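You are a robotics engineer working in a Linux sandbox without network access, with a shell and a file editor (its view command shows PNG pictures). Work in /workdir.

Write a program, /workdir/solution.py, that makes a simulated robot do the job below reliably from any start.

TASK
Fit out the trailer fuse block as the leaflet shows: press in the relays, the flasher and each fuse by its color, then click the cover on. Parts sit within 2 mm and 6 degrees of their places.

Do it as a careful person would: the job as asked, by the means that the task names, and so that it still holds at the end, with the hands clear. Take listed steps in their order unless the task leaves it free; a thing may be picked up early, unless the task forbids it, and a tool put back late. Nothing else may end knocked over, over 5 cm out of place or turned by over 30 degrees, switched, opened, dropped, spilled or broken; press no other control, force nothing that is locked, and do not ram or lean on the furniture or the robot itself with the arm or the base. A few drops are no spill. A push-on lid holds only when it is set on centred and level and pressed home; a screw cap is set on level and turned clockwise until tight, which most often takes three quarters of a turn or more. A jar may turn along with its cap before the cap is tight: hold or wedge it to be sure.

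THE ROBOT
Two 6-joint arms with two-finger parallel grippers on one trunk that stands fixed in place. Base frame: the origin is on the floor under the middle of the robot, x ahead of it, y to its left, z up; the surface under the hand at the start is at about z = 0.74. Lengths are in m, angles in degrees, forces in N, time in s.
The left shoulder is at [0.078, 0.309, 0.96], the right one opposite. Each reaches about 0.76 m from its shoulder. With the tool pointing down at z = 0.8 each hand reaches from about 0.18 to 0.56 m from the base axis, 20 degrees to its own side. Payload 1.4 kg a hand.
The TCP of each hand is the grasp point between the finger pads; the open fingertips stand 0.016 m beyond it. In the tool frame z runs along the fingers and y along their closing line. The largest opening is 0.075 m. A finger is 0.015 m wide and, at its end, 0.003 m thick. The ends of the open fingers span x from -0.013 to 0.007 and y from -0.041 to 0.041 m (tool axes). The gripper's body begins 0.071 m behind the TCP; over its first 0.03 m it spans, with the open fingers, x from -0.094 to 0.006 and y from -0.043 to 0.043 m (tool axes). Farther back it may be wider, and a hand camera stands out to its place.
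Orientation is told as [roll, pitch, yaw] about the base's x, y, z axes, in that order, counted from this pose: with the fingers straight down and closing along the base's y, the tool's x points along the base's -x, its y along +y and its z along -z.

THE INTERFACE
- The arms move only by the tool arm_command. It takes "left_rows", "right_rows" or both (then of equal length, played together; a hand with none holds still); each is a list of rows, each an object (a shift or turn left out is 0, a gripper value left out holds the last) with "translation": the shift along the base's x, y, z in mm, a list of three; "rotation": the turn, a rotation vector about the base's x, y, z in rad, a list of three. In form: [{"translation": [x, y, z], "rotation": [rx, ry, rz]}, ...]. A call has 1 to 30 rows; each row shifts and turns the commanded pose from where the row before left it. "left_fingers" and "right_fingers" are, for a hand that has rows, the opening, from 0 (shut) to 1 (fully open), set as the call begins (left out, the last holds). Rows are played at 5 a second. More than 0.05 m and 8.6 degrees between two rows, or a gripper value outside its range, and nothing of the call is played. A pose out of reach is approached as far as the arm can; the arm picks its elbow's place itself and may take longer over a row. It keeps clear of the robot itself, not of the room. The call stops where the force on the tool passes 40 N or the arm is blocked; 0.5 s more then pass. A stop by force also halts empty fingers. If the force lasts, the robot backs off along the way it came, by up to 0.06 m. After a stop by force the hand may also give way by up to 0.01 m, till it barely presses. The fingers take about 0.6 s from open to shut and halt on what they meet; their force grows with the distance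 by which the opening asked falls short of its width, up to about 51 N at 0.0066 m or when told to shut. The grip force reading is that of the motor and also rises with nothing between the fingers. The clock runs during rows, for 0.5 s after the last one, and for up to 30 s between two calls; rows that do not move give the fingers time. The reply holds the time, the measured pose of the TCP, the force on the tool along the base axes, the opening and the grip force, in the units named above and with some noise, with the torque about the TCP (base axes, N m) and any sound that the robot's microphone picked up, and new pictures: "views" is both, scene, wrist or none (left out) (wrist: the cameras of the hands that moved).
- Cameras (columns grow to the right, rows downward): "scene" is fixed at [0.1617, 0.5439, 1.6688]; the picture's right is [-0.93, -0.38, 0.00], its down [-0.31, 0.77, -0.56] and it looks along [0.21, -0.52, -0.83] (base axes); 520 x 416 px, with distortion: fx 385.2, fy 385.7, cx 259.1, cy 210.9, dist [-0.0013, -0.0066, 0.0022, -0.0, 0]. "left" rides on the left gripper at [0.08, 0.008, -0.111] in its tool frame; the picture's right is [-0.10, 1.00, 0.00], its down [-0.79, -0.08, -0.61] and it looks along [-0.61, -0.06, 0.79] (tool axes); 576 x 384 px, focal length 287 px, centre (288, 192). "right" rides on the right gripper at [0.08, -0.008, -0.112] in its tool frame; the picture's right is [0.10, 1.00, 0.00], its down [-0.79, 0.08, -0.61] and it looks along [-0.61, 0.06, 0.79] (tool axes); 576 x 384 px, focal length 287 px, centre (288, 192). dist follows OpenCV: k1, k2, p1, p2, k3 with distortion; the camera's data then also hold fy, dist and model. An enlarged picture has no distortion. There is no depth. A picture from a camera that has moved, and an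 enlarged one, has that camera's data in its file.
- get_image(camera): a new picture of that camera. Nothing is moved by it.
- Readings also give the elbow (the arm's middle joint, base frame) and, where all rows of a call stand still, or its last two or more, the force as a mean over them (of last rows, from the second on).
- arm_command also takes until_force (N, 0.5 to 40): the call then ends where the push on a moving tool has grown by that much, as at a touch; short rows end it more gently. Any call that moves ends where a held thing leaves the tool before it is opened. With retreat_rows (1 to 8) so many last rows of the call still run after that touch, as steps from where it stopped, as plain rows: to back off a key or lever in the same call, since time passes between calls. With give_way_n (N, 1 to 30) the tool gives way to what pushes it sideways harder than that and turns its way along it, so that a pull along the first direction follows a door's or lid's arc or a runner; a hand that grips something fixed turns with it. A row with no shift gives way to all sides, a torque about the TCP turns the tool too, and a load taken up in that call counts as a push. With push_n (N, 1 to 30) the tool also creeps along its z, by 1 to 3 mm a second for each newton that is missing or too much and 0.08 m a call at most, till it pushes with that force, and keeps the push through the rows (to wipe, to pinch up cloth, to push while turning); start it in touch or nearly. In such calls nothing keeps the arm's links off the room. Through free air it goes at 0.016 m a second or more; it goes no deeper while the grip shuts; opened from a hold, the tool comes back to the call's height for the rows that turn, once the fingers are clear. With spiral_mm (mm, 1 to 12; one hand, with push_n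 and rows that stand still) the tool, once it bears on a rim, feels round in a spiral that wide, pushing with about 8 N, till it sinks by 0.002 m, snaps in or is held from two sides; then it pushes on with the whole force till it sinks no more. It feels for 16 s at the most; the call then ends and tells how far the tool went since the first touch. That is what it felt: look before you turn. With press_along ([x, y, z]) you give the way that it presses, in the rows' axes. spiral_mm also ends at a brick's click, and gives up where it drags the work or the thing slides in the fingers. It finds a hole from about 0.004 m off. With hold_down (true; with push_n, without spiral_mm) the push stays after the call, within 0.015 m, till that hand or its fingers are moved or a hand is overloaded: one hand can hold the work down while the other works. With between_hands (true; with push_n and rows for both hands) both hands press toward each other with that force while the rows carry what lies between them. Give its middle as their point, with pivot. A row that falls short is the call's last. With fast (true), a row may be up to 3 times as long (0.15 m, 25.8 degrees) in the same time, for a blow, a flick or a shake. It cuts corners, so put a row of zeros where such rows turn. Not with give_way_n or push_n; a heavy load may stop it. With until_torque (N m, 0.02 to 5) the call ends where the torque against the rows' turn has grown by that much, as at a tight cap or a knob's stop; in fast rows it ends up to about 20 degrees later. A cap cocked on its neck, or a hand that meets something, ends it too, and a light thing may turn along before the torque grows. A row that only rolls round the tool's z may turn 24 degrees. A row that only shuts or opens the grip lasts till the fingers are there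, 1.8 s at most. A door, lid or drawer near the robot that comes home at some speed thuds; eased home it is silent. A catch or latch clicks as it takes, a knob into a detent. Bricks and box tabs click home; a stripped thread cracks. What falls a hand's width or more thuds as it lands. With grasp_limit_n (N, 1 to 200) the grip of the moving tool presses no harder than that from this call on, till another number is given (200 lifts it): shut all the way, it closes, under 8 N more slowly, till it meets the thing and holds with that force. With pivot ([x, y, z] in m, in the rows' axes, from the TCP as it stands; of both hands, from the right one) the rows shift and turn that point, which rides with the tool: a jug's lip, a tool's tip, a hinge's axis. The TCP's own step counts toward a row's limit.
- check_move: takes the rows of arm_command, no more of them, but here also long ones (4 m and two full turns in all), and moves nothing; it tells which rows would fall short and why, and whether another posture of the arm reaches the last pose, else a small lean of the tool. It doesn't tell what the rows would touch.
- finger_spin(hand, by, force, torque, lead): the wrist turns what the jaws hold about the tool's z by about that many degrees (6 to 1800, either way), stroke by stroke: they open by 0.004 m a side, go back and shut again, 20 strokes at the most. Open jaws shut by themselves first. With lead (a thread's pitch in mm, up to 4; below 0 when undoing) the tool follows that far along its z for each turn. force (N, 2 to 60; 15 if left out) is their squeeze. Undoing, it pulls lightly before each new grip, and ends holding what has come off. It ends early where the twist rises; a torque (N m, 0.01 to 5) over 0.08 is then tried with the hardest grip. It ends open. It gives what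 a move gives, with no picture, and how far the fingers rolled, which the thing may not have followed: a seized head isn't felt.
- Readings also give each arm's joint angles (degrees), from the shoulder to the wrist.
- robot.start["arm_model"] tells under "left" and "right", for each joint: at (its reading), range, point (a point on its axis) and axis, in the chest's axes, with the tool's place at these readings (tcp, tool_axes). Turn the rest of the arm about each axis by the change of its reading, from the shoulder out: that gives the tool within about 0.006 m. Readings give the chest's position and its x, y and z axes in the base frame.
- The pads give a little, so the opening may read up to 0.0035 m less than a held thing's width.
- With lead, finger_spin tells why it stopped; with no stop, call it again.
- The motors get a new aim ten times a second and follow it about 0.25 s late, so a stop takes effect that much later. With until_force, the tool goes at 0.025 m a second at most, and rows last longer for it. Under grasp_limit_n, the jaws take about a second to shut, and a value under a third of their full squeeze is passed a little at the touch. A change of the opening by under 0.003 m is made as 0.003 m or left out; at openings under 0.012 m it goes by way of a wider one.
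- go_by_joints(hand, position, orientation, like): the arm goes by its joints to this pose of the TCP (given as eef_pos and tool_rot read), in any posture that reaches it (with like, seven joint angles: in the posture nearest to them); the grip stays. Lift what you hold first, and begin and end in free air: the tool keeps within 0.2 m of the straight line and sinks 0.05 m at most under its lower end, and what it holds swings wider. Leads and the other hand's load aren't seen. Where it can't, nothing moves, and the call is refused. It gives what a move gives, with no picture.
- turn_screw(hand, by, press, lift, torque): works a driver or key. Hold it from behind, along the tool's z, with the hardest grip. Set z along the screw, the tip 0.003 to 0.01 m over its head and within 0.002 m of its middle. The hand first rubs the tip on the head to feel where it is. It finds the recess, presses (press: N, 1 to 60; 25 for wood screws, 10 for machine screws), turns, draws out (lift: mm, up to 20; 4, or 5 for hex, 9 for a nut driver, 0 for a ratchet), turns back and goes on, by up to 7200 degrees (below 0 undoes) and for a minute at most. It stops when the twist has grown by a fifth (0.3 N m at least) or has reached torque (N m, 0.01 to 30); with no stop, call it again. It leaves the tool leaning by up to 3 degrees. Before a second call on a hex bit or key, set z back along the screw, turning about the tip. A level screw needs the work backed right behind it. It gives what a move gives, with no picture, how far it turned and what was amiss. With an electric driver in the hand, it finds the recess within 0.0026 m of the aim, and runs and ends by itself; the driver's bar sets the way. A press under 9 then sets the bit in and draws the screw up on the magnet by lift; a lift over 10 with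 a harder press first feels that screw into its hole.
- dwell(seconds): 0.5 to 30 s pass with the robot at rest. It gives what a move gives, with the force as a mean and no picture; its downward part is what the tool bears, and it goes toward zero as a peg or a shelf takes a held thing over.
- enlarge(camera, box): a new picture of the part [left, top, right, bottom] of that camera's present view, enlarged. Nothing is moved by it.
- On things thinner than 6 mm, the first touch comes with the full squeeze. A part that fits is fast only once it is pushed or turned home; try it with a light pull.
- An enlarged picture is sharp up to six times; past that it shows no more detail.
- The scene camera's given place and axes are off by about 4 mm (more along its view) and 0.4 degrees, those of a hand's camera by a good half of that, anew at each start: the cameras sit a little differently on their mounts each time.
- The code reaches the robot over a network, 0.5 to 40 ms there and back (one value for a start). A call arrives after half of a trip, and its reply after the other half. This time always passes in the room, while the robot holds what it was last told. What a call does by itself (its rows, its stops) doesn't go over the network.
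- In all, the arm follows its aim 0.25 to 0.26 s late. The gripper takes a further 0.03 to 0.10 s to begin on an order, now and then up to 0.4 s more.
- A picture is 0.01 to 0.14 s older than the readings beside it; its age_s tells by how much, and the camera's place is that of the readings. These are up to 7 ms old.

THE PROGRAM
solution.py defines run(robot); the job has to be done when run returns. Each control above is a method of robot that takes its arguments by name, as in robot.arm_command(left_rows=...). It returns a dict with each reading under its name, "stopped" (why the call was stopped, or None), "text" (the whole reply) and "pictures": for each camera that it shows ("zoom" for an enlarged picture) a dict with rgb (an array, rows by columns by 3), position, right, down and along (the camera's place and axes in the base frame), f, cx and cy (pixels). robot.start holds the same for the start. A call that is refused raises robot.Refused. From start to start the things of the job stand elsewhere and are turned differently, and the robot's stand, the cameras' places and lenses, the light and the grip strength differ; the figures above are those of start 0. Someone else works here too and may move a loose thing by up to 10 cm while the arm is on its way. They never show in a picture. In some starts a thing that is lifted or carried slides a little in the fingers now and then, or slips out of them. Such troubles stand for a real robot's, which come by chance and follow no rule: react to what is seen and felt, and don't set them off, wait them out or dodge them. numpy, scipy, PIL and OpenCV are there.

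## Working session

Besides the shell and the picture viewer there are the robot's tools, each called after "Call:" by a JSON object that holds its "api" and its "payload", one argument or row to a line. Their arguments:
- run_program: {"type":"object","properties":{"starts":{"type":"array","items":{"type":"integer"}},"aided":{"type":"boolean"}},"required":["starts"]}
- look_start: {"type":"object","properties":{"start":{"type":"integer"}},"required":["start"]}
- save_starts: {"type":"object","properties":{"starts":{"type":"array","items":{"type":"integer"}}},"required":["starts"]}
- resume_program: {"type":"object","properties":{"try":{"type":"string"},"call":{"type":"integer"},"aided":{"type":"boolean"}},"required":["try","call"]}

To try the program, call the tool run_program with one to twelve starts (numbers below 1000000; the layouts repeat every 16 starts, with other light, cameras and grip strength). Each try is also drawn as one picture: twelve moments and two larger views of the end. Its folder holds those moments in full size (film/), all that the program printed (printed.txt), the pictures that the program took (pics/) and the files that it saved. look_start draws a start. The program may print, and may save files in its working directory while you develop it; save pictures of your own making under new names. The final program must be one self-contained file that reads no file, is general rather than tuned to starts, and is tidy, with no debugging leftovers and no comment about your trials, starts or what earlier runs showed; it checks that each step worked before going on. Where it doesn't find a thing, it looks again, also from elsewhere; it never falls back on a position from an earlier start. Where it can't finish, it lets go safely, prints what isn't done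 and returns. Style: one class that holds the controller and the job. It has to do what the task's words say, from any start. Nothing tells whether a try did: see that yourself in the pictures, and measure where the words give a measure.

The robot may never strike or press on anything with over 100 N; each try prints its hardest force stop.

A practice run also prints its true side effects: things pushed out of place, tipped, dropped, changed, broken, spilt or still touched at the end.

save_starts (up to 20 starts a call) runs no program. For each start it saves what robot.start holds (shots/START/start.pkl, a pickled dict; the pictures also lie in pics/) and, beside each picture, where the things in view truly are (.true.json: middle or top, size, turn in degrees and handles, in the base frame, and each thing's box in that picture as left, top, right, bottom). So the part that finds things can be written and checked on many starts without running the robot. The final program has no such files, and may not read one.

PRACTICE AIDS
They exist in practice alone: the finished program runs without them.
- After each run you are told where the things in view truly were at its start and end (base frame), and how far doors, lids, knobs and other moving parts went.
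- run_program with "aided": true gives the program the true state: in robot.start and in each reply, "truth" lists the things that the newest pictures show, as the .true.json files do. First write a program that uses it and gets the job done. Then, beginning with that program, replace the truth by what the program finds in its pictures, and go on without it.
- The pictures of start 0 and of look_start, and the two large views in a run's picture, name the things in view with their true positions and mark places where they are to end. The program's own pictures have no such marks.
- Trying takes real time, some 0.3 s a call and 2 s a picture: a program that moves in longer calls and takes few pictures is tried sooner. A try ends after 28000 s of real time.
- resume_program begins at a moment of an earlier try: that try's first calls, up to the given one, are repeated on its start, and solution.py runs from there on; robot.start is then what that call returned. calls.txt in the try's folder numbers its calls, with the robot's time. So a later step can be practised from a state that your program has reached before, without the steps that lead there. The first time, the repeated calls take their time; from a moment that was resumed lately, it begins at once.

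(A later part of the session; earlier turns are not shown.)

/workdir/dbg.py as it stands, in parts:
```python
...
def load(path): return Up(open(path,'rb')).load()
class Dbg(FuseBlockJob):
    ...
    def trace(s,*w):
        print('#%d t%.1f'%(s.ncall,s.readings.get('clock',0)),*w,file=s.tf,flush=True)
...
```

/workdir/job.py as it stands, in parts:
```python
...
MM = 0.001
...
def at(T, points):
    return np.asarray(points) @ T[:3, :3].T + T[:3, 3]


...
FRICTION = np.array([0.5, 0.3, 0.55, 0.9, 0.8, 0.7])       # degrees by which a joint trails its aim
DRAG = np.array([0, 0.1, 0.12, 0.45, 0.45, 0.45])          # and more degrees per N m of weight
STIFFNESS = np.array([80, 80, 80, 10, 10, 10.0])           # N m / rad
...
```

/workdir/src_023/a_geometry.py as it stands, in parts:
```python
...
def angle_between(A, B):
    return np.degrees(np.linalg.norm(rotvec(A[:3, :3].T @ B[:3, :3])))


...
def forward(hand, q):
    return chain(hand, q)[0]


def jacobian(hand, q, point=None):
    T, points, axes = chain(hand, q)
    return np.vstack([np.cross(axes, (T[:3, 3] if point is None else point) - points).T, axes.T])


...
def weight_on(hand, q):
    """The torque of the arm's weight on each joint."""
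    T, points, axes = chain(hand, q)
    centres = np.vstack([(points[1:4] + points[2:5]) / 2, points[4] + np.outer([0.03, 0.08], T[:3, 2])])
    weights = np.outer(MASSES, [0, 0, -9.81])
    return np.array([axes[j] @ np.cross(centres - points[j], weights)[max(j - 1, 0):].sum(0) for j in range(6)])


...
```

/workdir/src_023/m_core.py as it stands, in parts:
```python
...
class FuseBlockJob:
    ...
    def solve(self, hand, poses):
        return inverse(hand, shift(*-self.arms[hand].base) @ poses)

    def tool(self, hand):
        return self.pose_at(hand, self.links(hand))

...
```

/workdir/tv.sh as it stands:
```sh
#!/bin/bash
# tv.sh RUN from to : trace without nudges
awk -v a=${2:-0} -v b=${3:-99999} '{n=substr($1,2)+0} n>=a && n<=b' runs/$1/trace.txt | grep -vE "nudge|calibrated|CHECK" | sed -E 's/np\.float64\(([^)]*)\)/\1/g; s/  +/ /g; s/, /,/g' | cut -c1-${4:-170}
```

View /workdir/v/a.png

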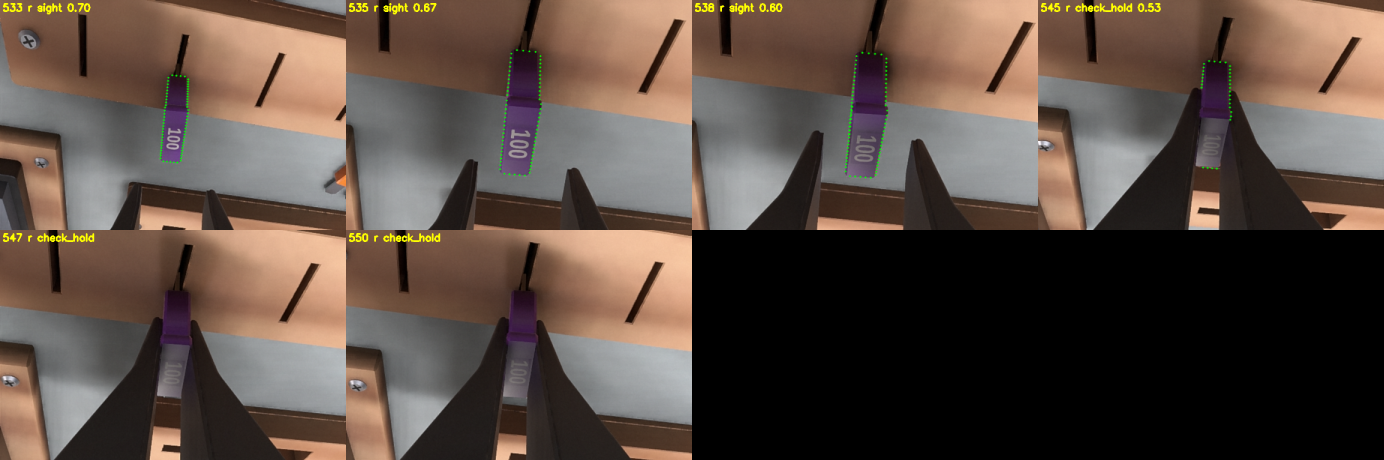

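```bash
cd /workdir; ./tv.sh 023_start69 553 640 135 | grep -E "stopped|hold|SETB|stag|lower|travel" | sed -E 's/stopped right stopped in row/stop/; s/\(right hand\): the force on the tool passed its limit at//; s/\(the readings.*//' | grep -v "way to the block"| cut -d' ' -f1,3- | tr '\n' ';' | cut -c1-3000; python3 - <<'E'
from dbg import *
V=load('runs/023_start69/views.pkl')
for v in V:
    if v.call>=538:
        t=[t for t in v.truth if 'fuse'==t['name'][-4:] and np.linalg.norm(np.array(t['centre'])-v.tool[:3,3])<.04]
        print(v.call,v.tool[:3,3].round(3),t and (t[0]['centre'],t[0]['yaw'],t[0]['tilt']),end='; ')
E
```

```text
#553 hold right None None;#553 travel right [ 0.47 -0.261 0.846] ways 3 rows 13 spare 0.003 -0.034 True;#555 stop 6  49 N ;#556 hold right None None;#556 travel right [ 0.47 -0.261 0.846] ways 3 rows 13 spare 0.003 -0.034 True;#558 stop 6  48 N ;#559 hold right (0.35,[-0.9,0.0,15.5,-0.2,-0.8,-0.1]) None;#559 travel right [ 0.47 -0.261 0.845] ways 3 rows 13 spare 0.003 -0.033 True;#561 stop 6  48 N ;#562 hold right (0.3,[-0.9,-0.0,15.7,-0.2,-0.6,-0.1]) (0.39,[-1.4,-0.0,16.2,-0.5,-3.6,-0.1]);#562 travel right [ 0.47 -0.261 0.846] ways 3 rows 13 spare 0.003 -0.033 True;#564 stop 6  47 N ;#565 hold right (0.44,[-0.9,0.0,16.0,-0.0,-0.2,-0.1]) (0.49,[-1.3,0.0,16.6,-0.2,-1.8,-0.0]);#565 travel right [ 0.47 -0.261 0.846] ways 3 rows 13 spare 0.003 -0.033 True;#567 stop 6  48 N ;#568 hold right (0.42,[-1.1,-0.1,16.0,-0.0,-0.0,-0.0]) (0.49,[-1.4,-0.0,16.5,-0.0,-1.3,-0.1]);#568 travel right [ 0.47 -0.261 0.846] ways 3 rows 13 spare 0.003 -0.033 True;#570 stop 6  46 N ;#571 hold right (0.39,[-1.4,-0.1,16.1,0.0,0.3,-0.1]) (0.43,[-2.0,0.1,17.0,0.5,-1.7,-0.1]);#571 travel right [ 0.469 -0.261 0.846] ways 5 rows 13 spare 0.003 -0.032 True;#573 stop 7 (right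 hand): the arm was blocked; the commanded pose is now the measured one [];#574 hold right (0.24,[-2.2,-0.3,16.1,0.1,0.9,-0.2]) (0.36,[-5.0,-0.2,19.6,-0.5,-1.8,-0.4]);#574 travel right [ 0.465 -0.26 0.849] ways 3 rows 11 spare 0.003 -0.035 True;#576 stop 8 (right hand): the arm was blocked; the commanded pose is now the measured one [];#577 hold right (0.33,[-0.9,0.2,16.5,0.3,0.7,0.1]) (0.37,[-0.6,0.1,15.6,0.0,3.2,0.0]);#577 travel right [ 0.465 -0.261 0.849] ways 3 rows 11 spare 0.003 -0.036 True;#579 stop 6  40 N ;#580 hold right (0.33,[-0.9,0.1,17.0,-0.2,0.4,-0.1]) (0.4,[-1.6,0.1,18.3,-0.1,-1.3,-0.0]);#580 travel right [ 0.465 -0.26 0.85 ] ways 5 rows 13 spare 0.003 -0.035 True;#582 stop 7  44 N ;#583 hold right (0.28,[-0.4,0.4,16.5,0.2,0.1,0.1]) (0.3,[-1.5,0.4,17.0,0.3,3.3,0.2]);#583 travel right [ 0.466 -0.261 0.849] ways 3 rows 11 spare 0.003 -0.035 True;#585 stop 8 (right hand): the arm was blocked; the commanded pose is now the measured one [];#586 hold right (0.2,[-0.3,0.2,16.6,0.3,0.1,0.0]) (0.3,[-2.4,0.3,18.5,0.8,2.3,-0.3]);#586 travel right [ 0.466 -0.261 0.849] ways 3 rows 11 spare 0.003 -0.033 True;#588 stop 8 (right hand): the arm was blocked; the commanded pose is now the measured one [];#589 hold right (0.2,[-0.3,0.2,16.7,0.3,0.3,0.0]) (0.29,[-2.2,0.2,18.0,-0.5,3.8,-0.3]);#589 travel right [ 0.466 -0.261 0.849] ways 5 rows 13 spare 0.003 -0.033 True;#591 stop 7 (right hand): the arm was blocked; the commanded pose is now the measured one [];#592 hold right (0.28,[-0.6,0.5,17.1,0.1,0.6,0.0]) (0.36,[-2.3,0.6,18.1,0.3,4.7,0.0]);#592 travel right [ 0.462 -0.261 0.85 ] ways 3 rows 11 spare 0.003 -0.034 True;#594 stop 6  40 N ;#595 hold right (0.27,[-1.0,-0.1,16.1,-0.0,0.4,-0.1]) (0.37,[-5.9,0.2,16.2,-0.2,14.2,0.3]);#595 travel right [ 0.454 -0.261 0.846] ways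 3 rows 12 spare 0.003 -0.035 True;#597 
538 [0.374 0.008 0.797] ([0.383, 0.005, 0.763], -85.0, 0); 545 [0.373 0.008 0.783] ([0.383, 0.004, 0.763], -85.0, 0); 547 [0.372 0.009 0.782] ([0.383, 0.004, 0.764], -85.0, 1); 550 [0.373 0.009 0.783] ([0.383, 0.004, 0.764], -86.0, 0); 553 [0.374 0.009 0.784] ([0.383, 0.004, 0.764], -86.0, 0); 556 [0.374 0.009 0.784] ([0.383, 0.004, 0.764], -86.0, 1); 559 [0.373 0.009 0.785] ([0.383, 0.004, 0.764], -86.0, 2); 562 [0.374 0.009 0.786] ([0.383, 0.004, 0.765], -86.0, 2); 565 [0.375 0.009 0.786] ([0.383, 0.004, 0.765], -86.0, 3); 568 [0.375 0.01  0.787] ([0.383, 0.005, 0.765], -86.0, 4); 571 [0.376 0.011 0.788] ([0.383, 0.005, 0.765], -85.0, 5); 574 [ 0.378 -0.001  0.789] ([0.383, 0.001, 0.766], -85.0, 11); 577 [ 0.379 -0.     0.79 ] ([0.383, 0.002, 0.766], -85.0, 9); 580 [0.379 0.003 0.791] ([0.383, 0.003, 0.767], -85.0, 5); 583 [ 0.378 -0.003  0.79 ] ([0.383, 0.001, 0.767], -86.0, 15); 586 [ 0.38  -0.003  0.792] ([0.383, 0.001, 0.767], -85.0, 12); 589 [ 0.38  -0.001  0.792] ([0.383, 0.001, 0.768], -85.0, 9); 592 [ 0.381 -0.008  0.792] ([0.383, -0.001, 0.768], -86.0, 20); 595 [ 0.38  -0.003  0.793] ([0.383, 0.001, 0.768], -85.0, 14); 598 [ 0.38  -0.001  0.794] ([0.383, 0.001, 0.769], -85.0, 10); 601 [ 0.377 -0.008  0.793] ([0.383, -0.001, 0.769], -84.0, 22); 604 [ 0.379 -0.006  0.795] ([0.383, 0.0, 0.77], -85.0, 17); 607 [ 0.378 -0.005  0.796] ([0.383, 0.0, 0.771], -85.0, 15); 610 [ 0.378 -0.003  0.797] ([0.383, 0.001, 0.772], -85.0, 13); 616 [ 0.351 -0.124  0.83 ] ([0.365, -0.133, 0.808], -118.0, 29); 
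```

```bash
cd /workdir; cat > t35.py <<'E'
from dbg import *
import re,glob
R=[]
for d in sorted(glob.glob('runs/02[23]*')):
    V=load(d+'/views.pkl'); L=open(d+'/trace.txt').read().split('\n')
    for i,l in enumerate(L):
        w=l.split()
        if len(w)>3 and w[2]=='push' and float(w[3])>=10:
            n=int(w[0][1:]); q=[v.motors for v in V if v.hand=='right' and v.call<=n][-1]; F=float(w[3]); T=forward('right',q)
            J=jacobian('right',q,at(T,[0,0,.035])); way=np.clip(np.degrees(np.linalg.solve(J,[0,0,-MM,0,0,0]))/.01,-1,1)
            dq=np.degrees(-J[2]*F/STIFFNESS)+way*(FRICTION+DRAG*abs(weight_on('right',q))); A=forward('right',q+dq)
            R.append((np.linalg.norm(A[:3,3]-T[:3,3])*1000,angle_between(A,T),abs(dq).max(),'blocked' in L[i-1],F,T[0,3]))
R=np.array(R)
for k in range(3):
    print('ok max',np.sort(R[R[:,3]==0,k])[-6:].round(1),'blocked min',np.sort(R[R[:,3]==1,k])[:6].round(1))
print(R[R[:,3]==1].round(2)[:12])
E
python3 t35.py; ./tv.sh 023_start66 270 434 100 | grep -E "push|heard|entered|hold|seated" | cut -d' ' -f3- | sed 's/ 0.029[0-9]* False//' | tr '\n' ';' | cut -c1-2600
```

```text
ok max [140.5 141.6 145.  146.  148.1 160.2] blocked min [122.1 135.9 136.1 141.6 153.1 155.2]
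ok max [22.8 23.1 24.  24.3 24.3 25.3] blocked min [19.7 21.6 22.  22.6 23.9 24.5]
ok max [12.  12.4 12.5 14.8 14.9 17.3] blocked min [ 7.6 10.4 10.6 10.8 10.9 11.4]
[[136.09  21.55  10.89   1.    31.     0.47]
 [135.88  22.01  10.79   1.    31.     0.47]
 [155.24  24.51  10.65   1.    16.     0.57]
 [179.07  28.84  12.88   1.    19.     0.57]
 [178.49  28.61  19.61   1.    25.     0.57]
 [157.3   25.61  13.52   1.    19.     0.57]
 [178.33  29.44  15.65   1.    22.     0.57]
 [199.06  33.27  17.78   1.    25.     0.57]
 [158.37  25.75  13.22   1.    19.     0.57]
 [179.54  29.6   15.3    1.    22.     0.57]
 [200.39  33.45  17.39   1.    25.     0.57]
 [153.14  23.94  10.39   1.    16.     0.62]]
push 4 [-1. 0. 7.4] 0.0285 False;push 7 [-0.5 -0.9 10.7] 0.0285 False;hold right None None;entered? [ 0.8 0.3 -8.5];push 10 [-0.4 -1.3 14.7] 0.0285 False;push 13 [-1.8 -0.9 17.5] 0.0285 False;push 16 [-2.2 -0.9 21. ] 0.0285 False;push 19 [-1.4 -1.2 23.7] 0.0285 False;push 22 [-2.1 -0.7 26.9] 0.0285 False;push 25 [-1.5 -0.6 3.6] 0.0285 False;hold right (0.76,[-0.3,-0.2,17.0,0.5,0.2,-0.0]) (0.78,[-0.4,-0.1,17.1,0.7,0.2,0.1]);push 4 [-0.4 -1.8 6.7] 0.0285 False;push 7 [ 2.1 -1.8 12.3] 0.0285 False;hold right (0.33,[-0.1,-0.0,16.7,0.3,0.2,0.1]) (0.44,[-8.2,0.6,12.5,-0.3,-9.9,-0.9]);entered? [ 0.5 -5.7 4.2];hold right (0.24,[3.3,-0.2,16.6,-0.7,-3.6,-0.9]) (0.35,[4.7,-0.1,14.9,1.8,-12.0,1.3]);push 4 [3.2 2.3 0.6] 0.0285 False;push 7 [-3.6 -1.6 0.6] 0.0285 False;hold right (0.27,[-0.3,-0.4,16.2,-2.0,0.7,-2.8]) (0.68,[5.4,-0.8,16.0,-3.5,22.2,-2.5]);entered? [0.2 1.9 4.7];hold right (0.79,[-1.2,0.4,17.6,-2.5,1.7,-1.4]) (0.81,[-1.3,0.4,17.8,-2.6,1.8,-1.4]);push 4 [-0.4 -1.5 6.6] 0.0285 False;push 7 [-0.4 0.3 9.4] 0.0285 False;hold right None None;entered? [-1.9 -2.4 -2.2];push 10 [ 0.5 -1.6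 14.8] 0.0285 False;push 13 [ 0.5 -2.6 19. ] 0.0285 False;push 16 [-0.7 -2.3 21.3] 0.0285 False;push 19 [-1.1 -0.7 2.5] 0.0285 False;push 22 [-0.1 -0.2 2.7] 0.0285 False;push 25 [-1.5 -1.2 2.4] 0.0285 False;hold right (0.76,[-1.5,0.5,17.7,-3.4,1.4,-1.9]) (0.79,[-1.7,0.5,17.9,-3.5,1.5,-1.9]);push 4 [-0.7 -1.3 4.4] 0.0285 False;push 7 [ 0.3 -1.7 10. ] 0.0285 False;hold right (0.29,[-0.6,-0.2,16.3,-0.7,0.1,-0.3]) (0.38,[-5.9,-0.3,13.0,-0.6,-4.6,0.6]);entered? [-7.4 0.1 3.6];hold right (0.23,[1.2,0.1,15.1,-0.5,-0.4,-0.1]) (0.74,[4.7,0.5,18.4,-2.6,6.2,-2.7]);push 4 [-0.7 -1.7 6.8] 0.0285 False;push 7 [-0.1 0.1 10.2] 0.0285 False;hold right (0.29,[-0.7,-0.0,15.9,-0.0,-0.3,-0.0]) (0.24,[-0.8,-0.0,16.4,-0.1,0.8,-0.1]);entered? [-4.1 -0.4 -2.4];push 10 [-0.7 -1.7 14.2] 0.0285 False;push 13 [-1.2 -1.2 15.9] 0.0285 False;push 16 [-2.2 -1.9 19.3] 0.0285 False;push 19 [-0.5 -0.8 2.5] 0.0285 False;push 22 [ 1. -0.5 2.2] 0.0285 False;push 25 [ 0. -1. 1.7] 0.0285 False;hold right (0.69,[-0.4,0.0,15.8,-0.2,1.0,-0.1]) (0.69,[-0.2,-0.0,15.7,-0.1,1.5,-0.1]);hold right (0.73,[-0.4,0.0,15.7,-0.4,0.9,-0.3]) (0.71,[-0.2,0.0,15.6,-0.3,1.4,-0.2]);hold right (0.83,[-0.7,-0.0,16.0,0.6,0.6,0.5]) (0.84,[-0.7,-0.0,16.0,0.6,0.7,0.5]);push 4 [-0.6 0.5 5.3] 0.0285 False;push 7 [-1.4 0.6 7.7] 0.0285 False;hold right None None;entered? [ -0.1 0.7 -12.7];push 10 [ 0. -0.8 12.4] 0.0285 False;push 13 [-0.4 -0.9 16.4] 0.0285 False;['heard: snap'];push 16 [-2. 0.3 18.9] 0.0285 True;push 19 [-2.1 0.1 22.2] 0.0285 True;s
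```

```bash
cd /workdir; ls; wc -l src/*.py; cat build.sh; cat sol_full.py; cat dbg.py
```

```text
__pycache__
build.sh
cal.pkl
dbg.py
dev.py
ed.py
err.py
job.py
kin.py
mock.py
mont.py
moved.py
ov.py
ov2.py
pics
runs
shots
show.py
sm.py
sol_full.py
solution.py
src
src_018
src_023
start0
t1.py
t10.py
t11.py
t12.py
t13.py
t14.py
t15.py
t16.py
t17.py
t18.py
t19.py
t2.py
t20.py
t21.py
t22.py
t23.py
t24.py
t25.py
t26.py
t27.py
t28.py
t29.py
t3.py
t30.py
t31.py
t32.py
t33.py
t34.py
t35.py
t4.py
t5.py
t6.py
t7.py
t8.py
t9.py
tr.py
tv.sh
v
vis.py
   218 src/a_geometry.py
   132 src/b_block.py
   102 src/c_room.py
    89 src/d_parts.py
   113 src/e_fit.py
   267 src/f_bench.py
    65 src/g_grasp.py
   318 src/m_core.py
    65 src/n_cal.py
   129 src/o_search.py
   140 src/p_plan.py
   283 src/q_act.py
    68 src/r_run.py
  1989 total
#!/bin/bash
cd /workdir; cat src/*.py > job.py
import sys; sys.path.insert(0,'/workdir')
from dbg import *
class Full(Dbg):
    def learn_bench(s):
        s.checkpoint('cal'); super().learn_bench(); s.checkpoint('bench')
    def fit(s,p):
        if not p.seated: super().fit(p); s.checkpoint(p.name.split()[0]); 
run=main(lambda j:j.run(),Full)
import sys,time,pickle,traceback,os
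sys.path.insert(0,'/workdir')
from job import *
np.set_printoptions(precision=4,suppress=True,linewidth=220)
SHAPES={'FUSE':FUSE,'RELAY':RELAY,'FLASHER':FLASHER,'COVER':COVER,'FILLING':FILLING}
class Pk(pickle.Pickler):
    def persistent_id(s,o):
        if isinstance(o,SimpleNamespace): return next((k for k,v in SHAPES.items() if v is o),None)
class Up(pickle.Unpickler):
    def persistent_load(s,k): return SHAPES[k]
def dump(o,path):
    with open(path,'wb') as f: Pk(f).dump(o)
def load(path): return Up(open(path,'rb')).load()
class Dbg(FuseBlockJob):
    """development wrapper: trace file, kept views"""
    def __init__(s,robot):
        s.tf=open('trace.txt','w'); s.views=[]; s.t0=time.time(); s.ncall=0
        outer=s
        class Count:
            def __getattr__(self,k):
                v=getattr(robot,k)
                if k in('start','Refused'): return v
                def f(**kw):
                    r=v(**kw); outer.ncall+=1
                    if 'truth' in r: outer.truth=r['truth']
                    return r
                return f
        s.truth=robot.start.get('truth')
        super().__init__(Count())
    def trace(s,*w):
        print('#%d t%.1f'%(s.ncall,s.readings.get('clock',0)),*w,file=s.tf,flush=True)
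    def look(s,*a,**k):
        v=super().look(*a,**k); v.call=s.ncall; v.truth=s.truth; f=sys._getframe(1); v.who=f.f_code.co_name if f.f_code.co_name!='look_for' else f.f_back.f_code.co_name; v.shape=getattr(f.f_locals.get('part'),'shape',None); s.views.append(v); return v
    def state(s):
        return {k:v for k,v in s.__dict__.items() if k not in('robot','tf','views','readings','t0','truth','ncall','charts')}
    def checkpoint(s,name):
        dump(s.state(),f'state_{name}.pkl'); s.trace('CHECKPOINT',name)
    def restore(s,path):
        s.__dict__.update(load(path))
    def dump(s):
        for v in s.views: [vars(v).pop(k,None) for k in('tones','edge_maps')]
        dump(s.views,'views.pkl'); dump(s.state(),'state_end.pkl')
        print('real %.0f s'%(time.time()-s.t0))
    def go(s,hand,T,**kw): return s.follow(hand,s.swing(hand,s.tool(hand),T),**kw)
def main(body,cls=Dbg):
    def run(robot):
        j=cls(robot)
        try: body(j)
        except Exception: traceback.print_exc(file=sys.stdout); j.trace(traceback.format_exc())
        finally: j.dump()
    return run
def quickcal(j):
    j.go('left',REST['left']); j.find_the_block()
    for h in('right','left'):
        j.trace('learn',h,j.learn_arm(h),[s.fit.support for s in j.sightings])

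def scr(j,v):
    v.screens=[(j.tool(h)@shift(y=s*j.gap(h)/2),FINGERS[s]) for h in HANDS for s in(-1,1)]; return v
def mmdeg(T): return (untwist(T)*np.r_[[1000]*3,[57.3]*3]).round(2)
def st(j,h,tag):
    a=j.arms[h]; r=j.readings
    W=np.r_[j.force(h),r[h+'_ft_torque']]
    j.trace(tag,'lag',(a.aim-a.motors).round(2) if a.aim is not None else None,'tau',(jacobian(h,a.motors).T@W).round(2),'F',W[:3],'gap',j.gap(h),[l for l in r['text'].split('\n') if not l.startswith(('left_','right_','chest','clock')) and 'joints allow' not in l])
import job,builtins
job.print=lambda s: builtins.print(s) if s.startswith(('Stopped','Not','All')) else None
```

```bash
cd /workdir; cat src/m_core.py
```

```text
# ---------------------------------------------------------------- the job

OTHER = {"left": "right", "right": "left"}
REST = {hand: tool_pose((0.29, -0.3 * SIDE[hand], 0.95)) for hand in HANDS}
AWAY = {hand: tool_pose((0.24, -0.46 * SIDE[hand], 0.96), -40 * SIDE[hand]) for hand in HANDS}
USUAL_POSTURE = np.array([25, 35, 95, 50, 90, 25.0])
FUSE_SLOTS = ("yellow", "green", "red", "orange", "blue", "purple")     # from left to right
CONVINCING = 0.33                                                       # the rating from which a fit is believed
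STAGING = 9                                                             # the cost of setting a part down on its way
Setback = InterruptedError


def need(done, failure):
    if not done:
        raise Setback(failure)


def parts_list():
    """The parts in the leaflet's order, each with its seat in the block's frame."""
    rows = [("left relay", RELAY, None, RELAY_ROW, RELAY_SPACING), ("right relay", RELAY, None, RELAY_ROW, -RELAY_SPACING),
            ("flasher", FLASHER, None, RELAY_ROW, 0)]
    rows += [(f"{colour} fuse", FUSE, colour, FUSE_ROW, (2.5 - FUSE_SLOTS.index(colour)) * FUSE_PITCH)
             for colour in ("red", "green", "yellow", "purple", "blue", "orange")]
    return [SimpleNamespace(name=name, shape=shape, colour=colour, seat=shift(x * MM, y * MM), pose=None, last_seen=None,
                            seated=False, misses=np.zeros(len(shape.grasps.costs)))
            for name, shape, colour, x, y in rows + [("cover", COVER, None, 0.8, 0)]]


FILLING = solids([(material, np.array(corners) + part.seat[:3, 3] / MM)
                  for part in parts_list()[:-1] for material, corners in part.shape.pieces[:2]], spacing=3)


class FuseBlockJob:
    """Controller and job. Poses are 4 x 4 matrices in the base frame, corrected by the calibration."""

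    def __init__(self, robot):
        self.robot = robot
        self.readings = {}
        self.arms = {hand: SimpleNamespace(
            motors=None, aim=None, trend=np.zeros(6), friction=np.array([FRICTION, FRICTION]),
            offsets=np.zeros(6), base=np.zeros(3), mount=nominal_mount(hand), fingertips=None, white=np.full(3, 150.0),
            load=None, held=None, taken=None, width=None, refusals=0)
            for hand in HANDS}
        self.play, self.snapped = PLAY, False
        self.block = self.leaflet = None
        self.sightings, self.racks, self.parts = [], [], parts_list()
        self.note(robot.start)

    # ------------------------------------------------------------ readings

    def note(self, reply):
        self.readings.update(reply)
        self.snapped |= any("heard" in line and ("snap" in line or "click" in line)
                            for line in reply.get("text", "").splitlines())
        if "heard" in reply.get("text", ""): self.trace([l for l in reply["text"].splitlines() if "heard" in l])  # trace
        for hand, arm in self.arms.items():
            turned = Rotation.from_euler("xyz", self.readings[f"{hand}_tool_rot"], degrees=True).as_matrix()
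            motors = inverse(hand, pose(turned, self.readings[f"{hand}_eef_pos"]) @ DOWN)
            told = np.delete(self.readings[f"{hand}_joint angles"], 2)
            motors = np.where(abs(motors - told) < 0.3, (motors + told) / 2, told)
            if arm.motors is not None:
                moved = motors - arm.motors
                arm.trend = np.clip(arm.trend + np.where(abs(moved) > 0.09, moved / 0.125, 0), -1, 1)
            arm.motors = motors
        return reply

    def links(self, hand):
        arm = self.arms[hand]
        sag, side = give(hand, arm.motors, arm.trend)
        return arm.motors + arm.offsets + sag + self.play * side

    def pose_at(self, hand, links):
        return shift(*self.arms[hand].base) @ forward(hand, links)

    def solve(self, hand, poses):
        return inverse(hand, shift(*-self.arms[hand].base) @ poses)

    def tool(self, hand):
        return self.pose_at(hand, self.links(hand))

    def gap(self, hand):
        return self.readings[f"{hand}_finger_gap"]

    def force(self, hand):
        return np.array(self.readings[f"{hand}_wrist_force"])

    def look(self, hand, point=None, zoom=1.0):
        """A picture from a hand's camera, enlarged about a point if zoom is over 1."""
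        arm, other = self.arms[hand], self.arms[OTHER[hand]]
        for _ in range(4):
            before = arm.motors
            if zoom > 1:
                wide = SimpleNamespace(camera=self.tool(hand) @ arm.mount, f=FOCAL, centre=PICTURE / 2)
                size = (PICTURE / zoom).astype(int)
                corner = np.clip(project(wide, point) - size / 2, 0, PICTURE - size).astype(int)
                reply = self.robot.enlarge(camera=hand, box=[int(v) for v in (*corner, *(corner + size))])
            else:
                reply = self.robot.get_image(camera=hand)
            picture = self.note(reply)["pictures"]["zoom" if zoom > 1 else hand]
            if abs(arm.motors - before).max() < 0.5:
                break
            self.trace("still moving", (arm.motors - before).round(2))
        tools = {h: self.tool(h) for h in HANDS}
        if other.load and not arm.load:
            tools[OTHER[hand]] = other.load.pose @ inv(other.held)
        screens = [(tools[h] @ shift(y=side * self.gap(h) / 2), FINGERS[side]) for h in HANDS for side in (-1, 1)]
        return SimpleNamespace(hand=hand, tool=tools[hand], camera=tools[hand] @ arm.mount, motors=arm.motors,
                               trend=arm.trend, white=arm.white, tops=[], rgb=picture["rgb"], f=picture["f"],
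                               centre=np.array([picture["cx"], picture["cy"]]) - 0.5,
                               screens=screens + [(T, GRIPPER) for T in tools.values()])

    # ------------------------------------------------------------ motion

    def motors_for(self, hand, links, trend=0.0):
        sag, side = give(hand, links, trend)
        return links - self.arms[hand].offsets - sag - self.play * side

    def lead(self, hand, links, way):
        """How far the aims have to be ahead of the joints to keep them turning this way (-1 to 1)."""
        return way * (np.where(way > 0, *self.arms[hand].friction[::-1]) + DRAG * abs(weight_on(hand, links)))

    def anchor(self, hand):
        """Sets the arm's aim to where it stands, so that the aim is known."""
        arm = self.arms[hand]
        motors = np.clip(arm.motors, LOWEST, HIGHEST)
        T = forward(hand, motors)
        angles = Rotation.from_matrix((T @ DOWN)[:3, :3]).as_euler("xyz", degrees=True)
        self.note(self.robot.go_by_joints(hand=hand, position=T[:3, 3].tolist(), orientation=angles.tolist()))
        arm.aim = motors

    def send(self, hand, aims, opening=None, **options):
        """Plays joint aims, one to a row. False if the arm was stopped or fell short."""
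        arm = self.arms[hand]
        if arm.aim is None:
            self.anchor(hand)
        if opening is not None:
            options[f"{hand}_fingers"] = float(np.clip(opening / WIDEST, 0, 1))
        aims = np.clip(aims, LOWEST + 0.3, HIGHEST - 0.3)
        rows, last = [], forward(hand, arm.aim)
        for T in (forward(hand, aim) for aim in aims):
            move, turning = T[:3, 3] - last[:3, 3], rotvec(T[:3, :3] @ last[:3, :3].T)
            pieces = int(max(np.linalg.norm(move) / 0.049, np.linalg.norm(turning) / np.radians(8.5))) + 1
            rows += [{"translation": (move / pieces / MM).tolist(), "rotation": (turning / pieces).tolist()}] * pieces
            last = T
        for first in range(0, len(rows), 30):
            try:
                reply = self.note(self.robot.arm_command(**{f"{hand}_rows": rows[first:first + 30]}, **options))
            except self.robot.Refused as refusal:
                reply = {"stopped": refusal, "text": ""}
            options.pop(f"{hand}_fingers", None)
            if reply["stopped"] or "short" in reply["text"]:
                self.trace("stopped", hand, reply["stopped"], [l for l in reply["text"].split("\n") if "short" in l])
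                arm.aim = None
                return False
        arm.aim = aims[-1]
        return True

    def follow(self, hand, path, **options):
        """Leads the links along a path of joint angles, each aim ahead of its joint by the friction."""
        arm = self.arms[hand]
        last, trend, aims = self.links(hand), arm.trend, []
        final = path[-1] - np.vstack([last, path])[-2]
        fast = int(abs(final).max() > 4)
        for links in [*path[:-1], *(path[-1] - np.outer((0.4, 0.12, 0) if fast else (0,), final))]:
            way = np.clip((links - last) / 0.04, -1, 1)
            trend = np.clip(trend + (links - last) / 0.125, -1, 1)
            aims.append(self.motors_for(hand, links, trend) + self.lead(hand, links, way))
            last = links
        return self.send(hand, aims + aims[-1:] * fast, **options)

    def line(self, hand, start, goal, pace=0.03, turning=7.0):
        """Joint angles along a straight way, a row's worth apart."""
        count = int(max(np.linalg.norm(goal[:3, 3] - start[:3, 3]) / pace, angle_between(start, goal) / turning)) + 1
        return self.solve(hand, np.array([between(start, goal, (k + 1) / count) for k in range(count)]))

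    def swing(self, hand, start, goal):
        """Joint angles along the way on which all joints turn evenly."""
        first, last = self.solve(hand, start), self.solve(hand, goal)
        fine = np.linspace(first, last, 13)
        poses = [forward(hand, q) for q in fine]
        count = max(max(np.linalg.norm(a[:3, 3] - b[:3, 3]) / 0.042, angle_between(a, b) / 7.5)
                    for a, b in zip(poses, poses[1:])) * 12
        return np.linspace(first, last, int(max(count, abs(last - first).max() / 12)) + 2)[1:]

    def glide(self, hand, goal, pace=0.02, **options):
        path = self.line(hand, self.tool(hand), goal, pace)
        return not np.isnan(path).any() and self.follow(hand, path, **options)

    def nudge(self, hand, goal, free=True):
        """One small step to a pose. In free air, what the joints fall short by tells their friction."""
        arm = self.arms[hand]
        if arm.aim is None:
            self.anchor(hand)
        wanted = self.solve(hand, goal) - self.links(hand)
        if np.isnan(wanted).any():
            return False
        way = np.sign(wanted) * (abs(wanted) > 0.07)
        slack = self.play * (way - arm.trend) * abs(way) * [1, 0, 0, 0, 0.5, 1]
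        lead = self.lead(hand, arm.motors, way)
        aim = np.where(way != 0, arm.motors + wanted + slack + lead, arm.aim)
        if not self.send(hand, [aim]):
            return False
        self.trace("  nudge", hand, wanted.round(2), "left", (self.solve(hand, goal) - self.links(hand)).round(2),
                   "lag", (aim - arm.motors).round(2))
        for j in np.flatnonzero(way * free):
            friction = arm.friction[int(way[j] > 0)]
            friction[j] = np.clip(friction[j] + 0.45 * way[j] * (aim - arm.motors - lead)[j], FRICTION[j] - 0.8, FRICTION[j] + 1.2)
        return True

    def close_in(self, hand, goal, back, distance, tolerance, tries, free=True):
        """Nudges the fingers' ends to a distance from a pose, along back. Gives how far aside and short they stay."""
        aside = short = np.inf
        for _ in range(tries):
            if not self.nudge(hand, shift(*back * distance) @ goal, free):
                return np.inf, np.inf
            miss = at(self.tool(hand), TIP) - at(goal, TIP) - back * distance
            aside, short = np.linalg.norm(np.cross(miss, back)), abs(miss @ back)
            self.trace("approach", hand, round(distance, 3), (miss / MM).round(1))
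            if aside < tolerance and (distance or short < tolerance):
                break
        return aside, short

    def travel(self, hand, goal, opening=None, beside=False):
        """Goes to a pose by the lowest way that keeps clear of the bench. The other arm makes room, unless beside."""
        other, start, ends = OTHER[hand], self.tool(hand), np.array([self.links(hand), self.solve(hand, goal)])
        balls, boxes = self.loaded_hand(hand, max(self.gap(hand), opening or 0)), [CLUTTER] + self.obstacles()
        if joint_room(ends[1]) < 0:
            return False

        def apart(path):
            there = self.arm_balls(other, self.links(other), self.loaded_hand(other, self.gap(other)))
            return min(ball_distance(self.arm_balls(hand, q, balls), there) for q in path)

        def room_on(path):
            room = clearances(hand, np.array([self.pose_at(hand, q) for q in path]), balls, boxes).min(0)
            return np.r_[room, apart(path) - 0.008 if beside else 1]

        needed, ways = np.minimum(0.022, room_on(ends) - 0.002), []
        raised = [[shift(z=max(0, level - T[2, 3])) @ T for T in (start, goal)] for level in (0.85, 0.89, 0.94, 1.0)]
        for stops in [[]] + raised + [[raised[k][0], via[hand], raised[k][1]] for via in (REST, AWAY) for k in (0, 2)]:
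            stops = [start] + [T for T in stops if joint_room(self.solve(hand, T)) > 1] + [goal]
            path = np.vstack([self.swing(hand, a, b) for a, b in zip(stops, stops[1:]) if not np.allclose(a, b)]
                             or ends[1:])
            room = room_on(np.vstack([path, (path + np.vstack([ends[0], path[:-1]])) / 2]))
            ways.append(((room - needed).min(), (room >= np.minimum(needed, 0.006)).all(), path))
            if ways[-1][0] >= 0:
                break
        spare, passable, path = max(ways, key=lambda way: (way[1], way[0]))
        self.trace("travel", hand, goal[:3, 3].round(3), "ways", len(ways), "rows", len(path), "spare %.3f %.3f" % (spare, needed.min()), passable)
        if passable and not beside and apart(path) < 0.05:
            self.travel(other, AWAY[other], beside=True)
            passable = apart(path) > min(0.02, apart(ends[:1]) - 0.002)
        return passable and self.follow(hand, path, opening=opening)

    def loaded_hand(self, hand, gap):
        arm = self.arms[hand]
        return np.vstack([hand_balls(gap)] + ([moved(arm.held, part_balls(arm.load.shape))] if arm.load else []))

    def arm_balls(self, hand, links, balls):
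        """Balls in the base frame that fill the arm's links, and then the hand's."""
        return moved(shift(*self.arms[hand].base), np.vstack([link_balls(hand, links), moved(forward(hand, links), balls)]))

    # ------------------------------------------------------------ calibration

    def sight_block(self, view, span=0.04):
        """Finds the block in a view and keeps the sighting for the calibration."""
        fit = find_block(view, inv(view.camera) @ self.block, span)
        if fit:
            sag, side = give(view.hand, view.motors, view.trend)
            self.sightings.append(SimpleNamespace(hand=view.hand, fit=fit, links=view.motors + sag, side=side))
            self.calibrate()
        return fit

    def calibrate(self):
        """Fits the block's place, the backlash, the arms' errors and the cameras' mounts to all sightings."""
        slop = np.diag(np.r_[[0.7 * MM] * 3, [np.radians(0.15)] * 3] ** 2)
        whiten = [np.linalg.inv(np.linalg.cholesky(slop + s.fit.spread)) for s in self.sightings]
        per_arm = np.r_[0.4, 0.5, 0.5, 4, 4, 4, np.array([3, 4, 3, 1.7, 1.7, 3.5]) * MM, [np.radians(0.25)] * 3]
        doubt = np.r_[0.2, 0.2, 0.5 * MM, 5, 1, [0.4] * 6, per_arm, per_arm]
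        usual = np.r_[self.block[:2, 3], TABLE_Z + BLOCK_HEIGHT, np.zeros(len(doubt) - 3)]

        def unpack(x):
            arms = {}
            for hand, y in zip(HANDS, x[11:].reshape(2, -1)):
                drift = (forward(hand, USUAL_POSTURE + y[:6]) - forward(hand, USUAL_POSTURE))[:3, 3]
                arms[hand] = y[:6], y[6:9] - drift, nominal_mount(hand) @ twist(y[9:])
            return shift(*x[:3]) @ turn("z", x[3]), PLAY * np.exp(x[4] + x[5:11]), arms

        def misfit(x):
            block, play, arms = unpack(x)
            out = [(x - usual) / doubt]
            for s, W in zip(self.sightings, whiten):
                offsets, base, mount = arms[s.hand]
                camera = shift(*base) @ forward(s.hand, s.links + offsets + play * s.side) @ mount
                miss = W @ untwist(inv(camera @ s.fit.pose) @ block)
                out.append(miss / (1 + (miss / 3) ** 2) ** 0.25)
            for hand, arm in self.arms.items():
                if arm.fingertips is not None:
                    tips = at(inv(arms[hand][2]), FINGERTIPS)
                    out.append((tips[:, :2] / tips[:, 2:] - arm.fingertips).ravel() / 0.001)
            return np.concatenate(out)

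        x = least_squares(misfit, usual, x_scale=np.minimum(doubt, np.r_[0.01, 0.01, doubt[2:]]), max_nfev=12).x
        self.block, self.play, arms = unpack(x)
        for hand, arm in self.arms.items():
            arm.offsets, arm.base, arm.mount = arms[hand]
        self.trace("calibrated", x[:4], "rms %.2f" % misfit(x)[len(x):].std(), self.play.round(2), *[(y[:6].round(1), (y[6:12] / MM).round(1)) for y in x[11:].reshape(2, -1)])

    def view_pose(self, hand, target, distance, yaw, lean, side=0.0, row=100):
        """The tool's pose from which its camera sees the target at this distance, in this picture row."""
        T = turn("z", yaw) @ turn("x", side) @ tool_pose((0, 0, 0), 0, lean)
        ray = unit(np.array([0, (row - 192) / 287, 1]))
        return shift(*(target - at(T @ self.arms[hand].mount, ray * distance))) @ T

    def trace(self, *words):
        pass
```

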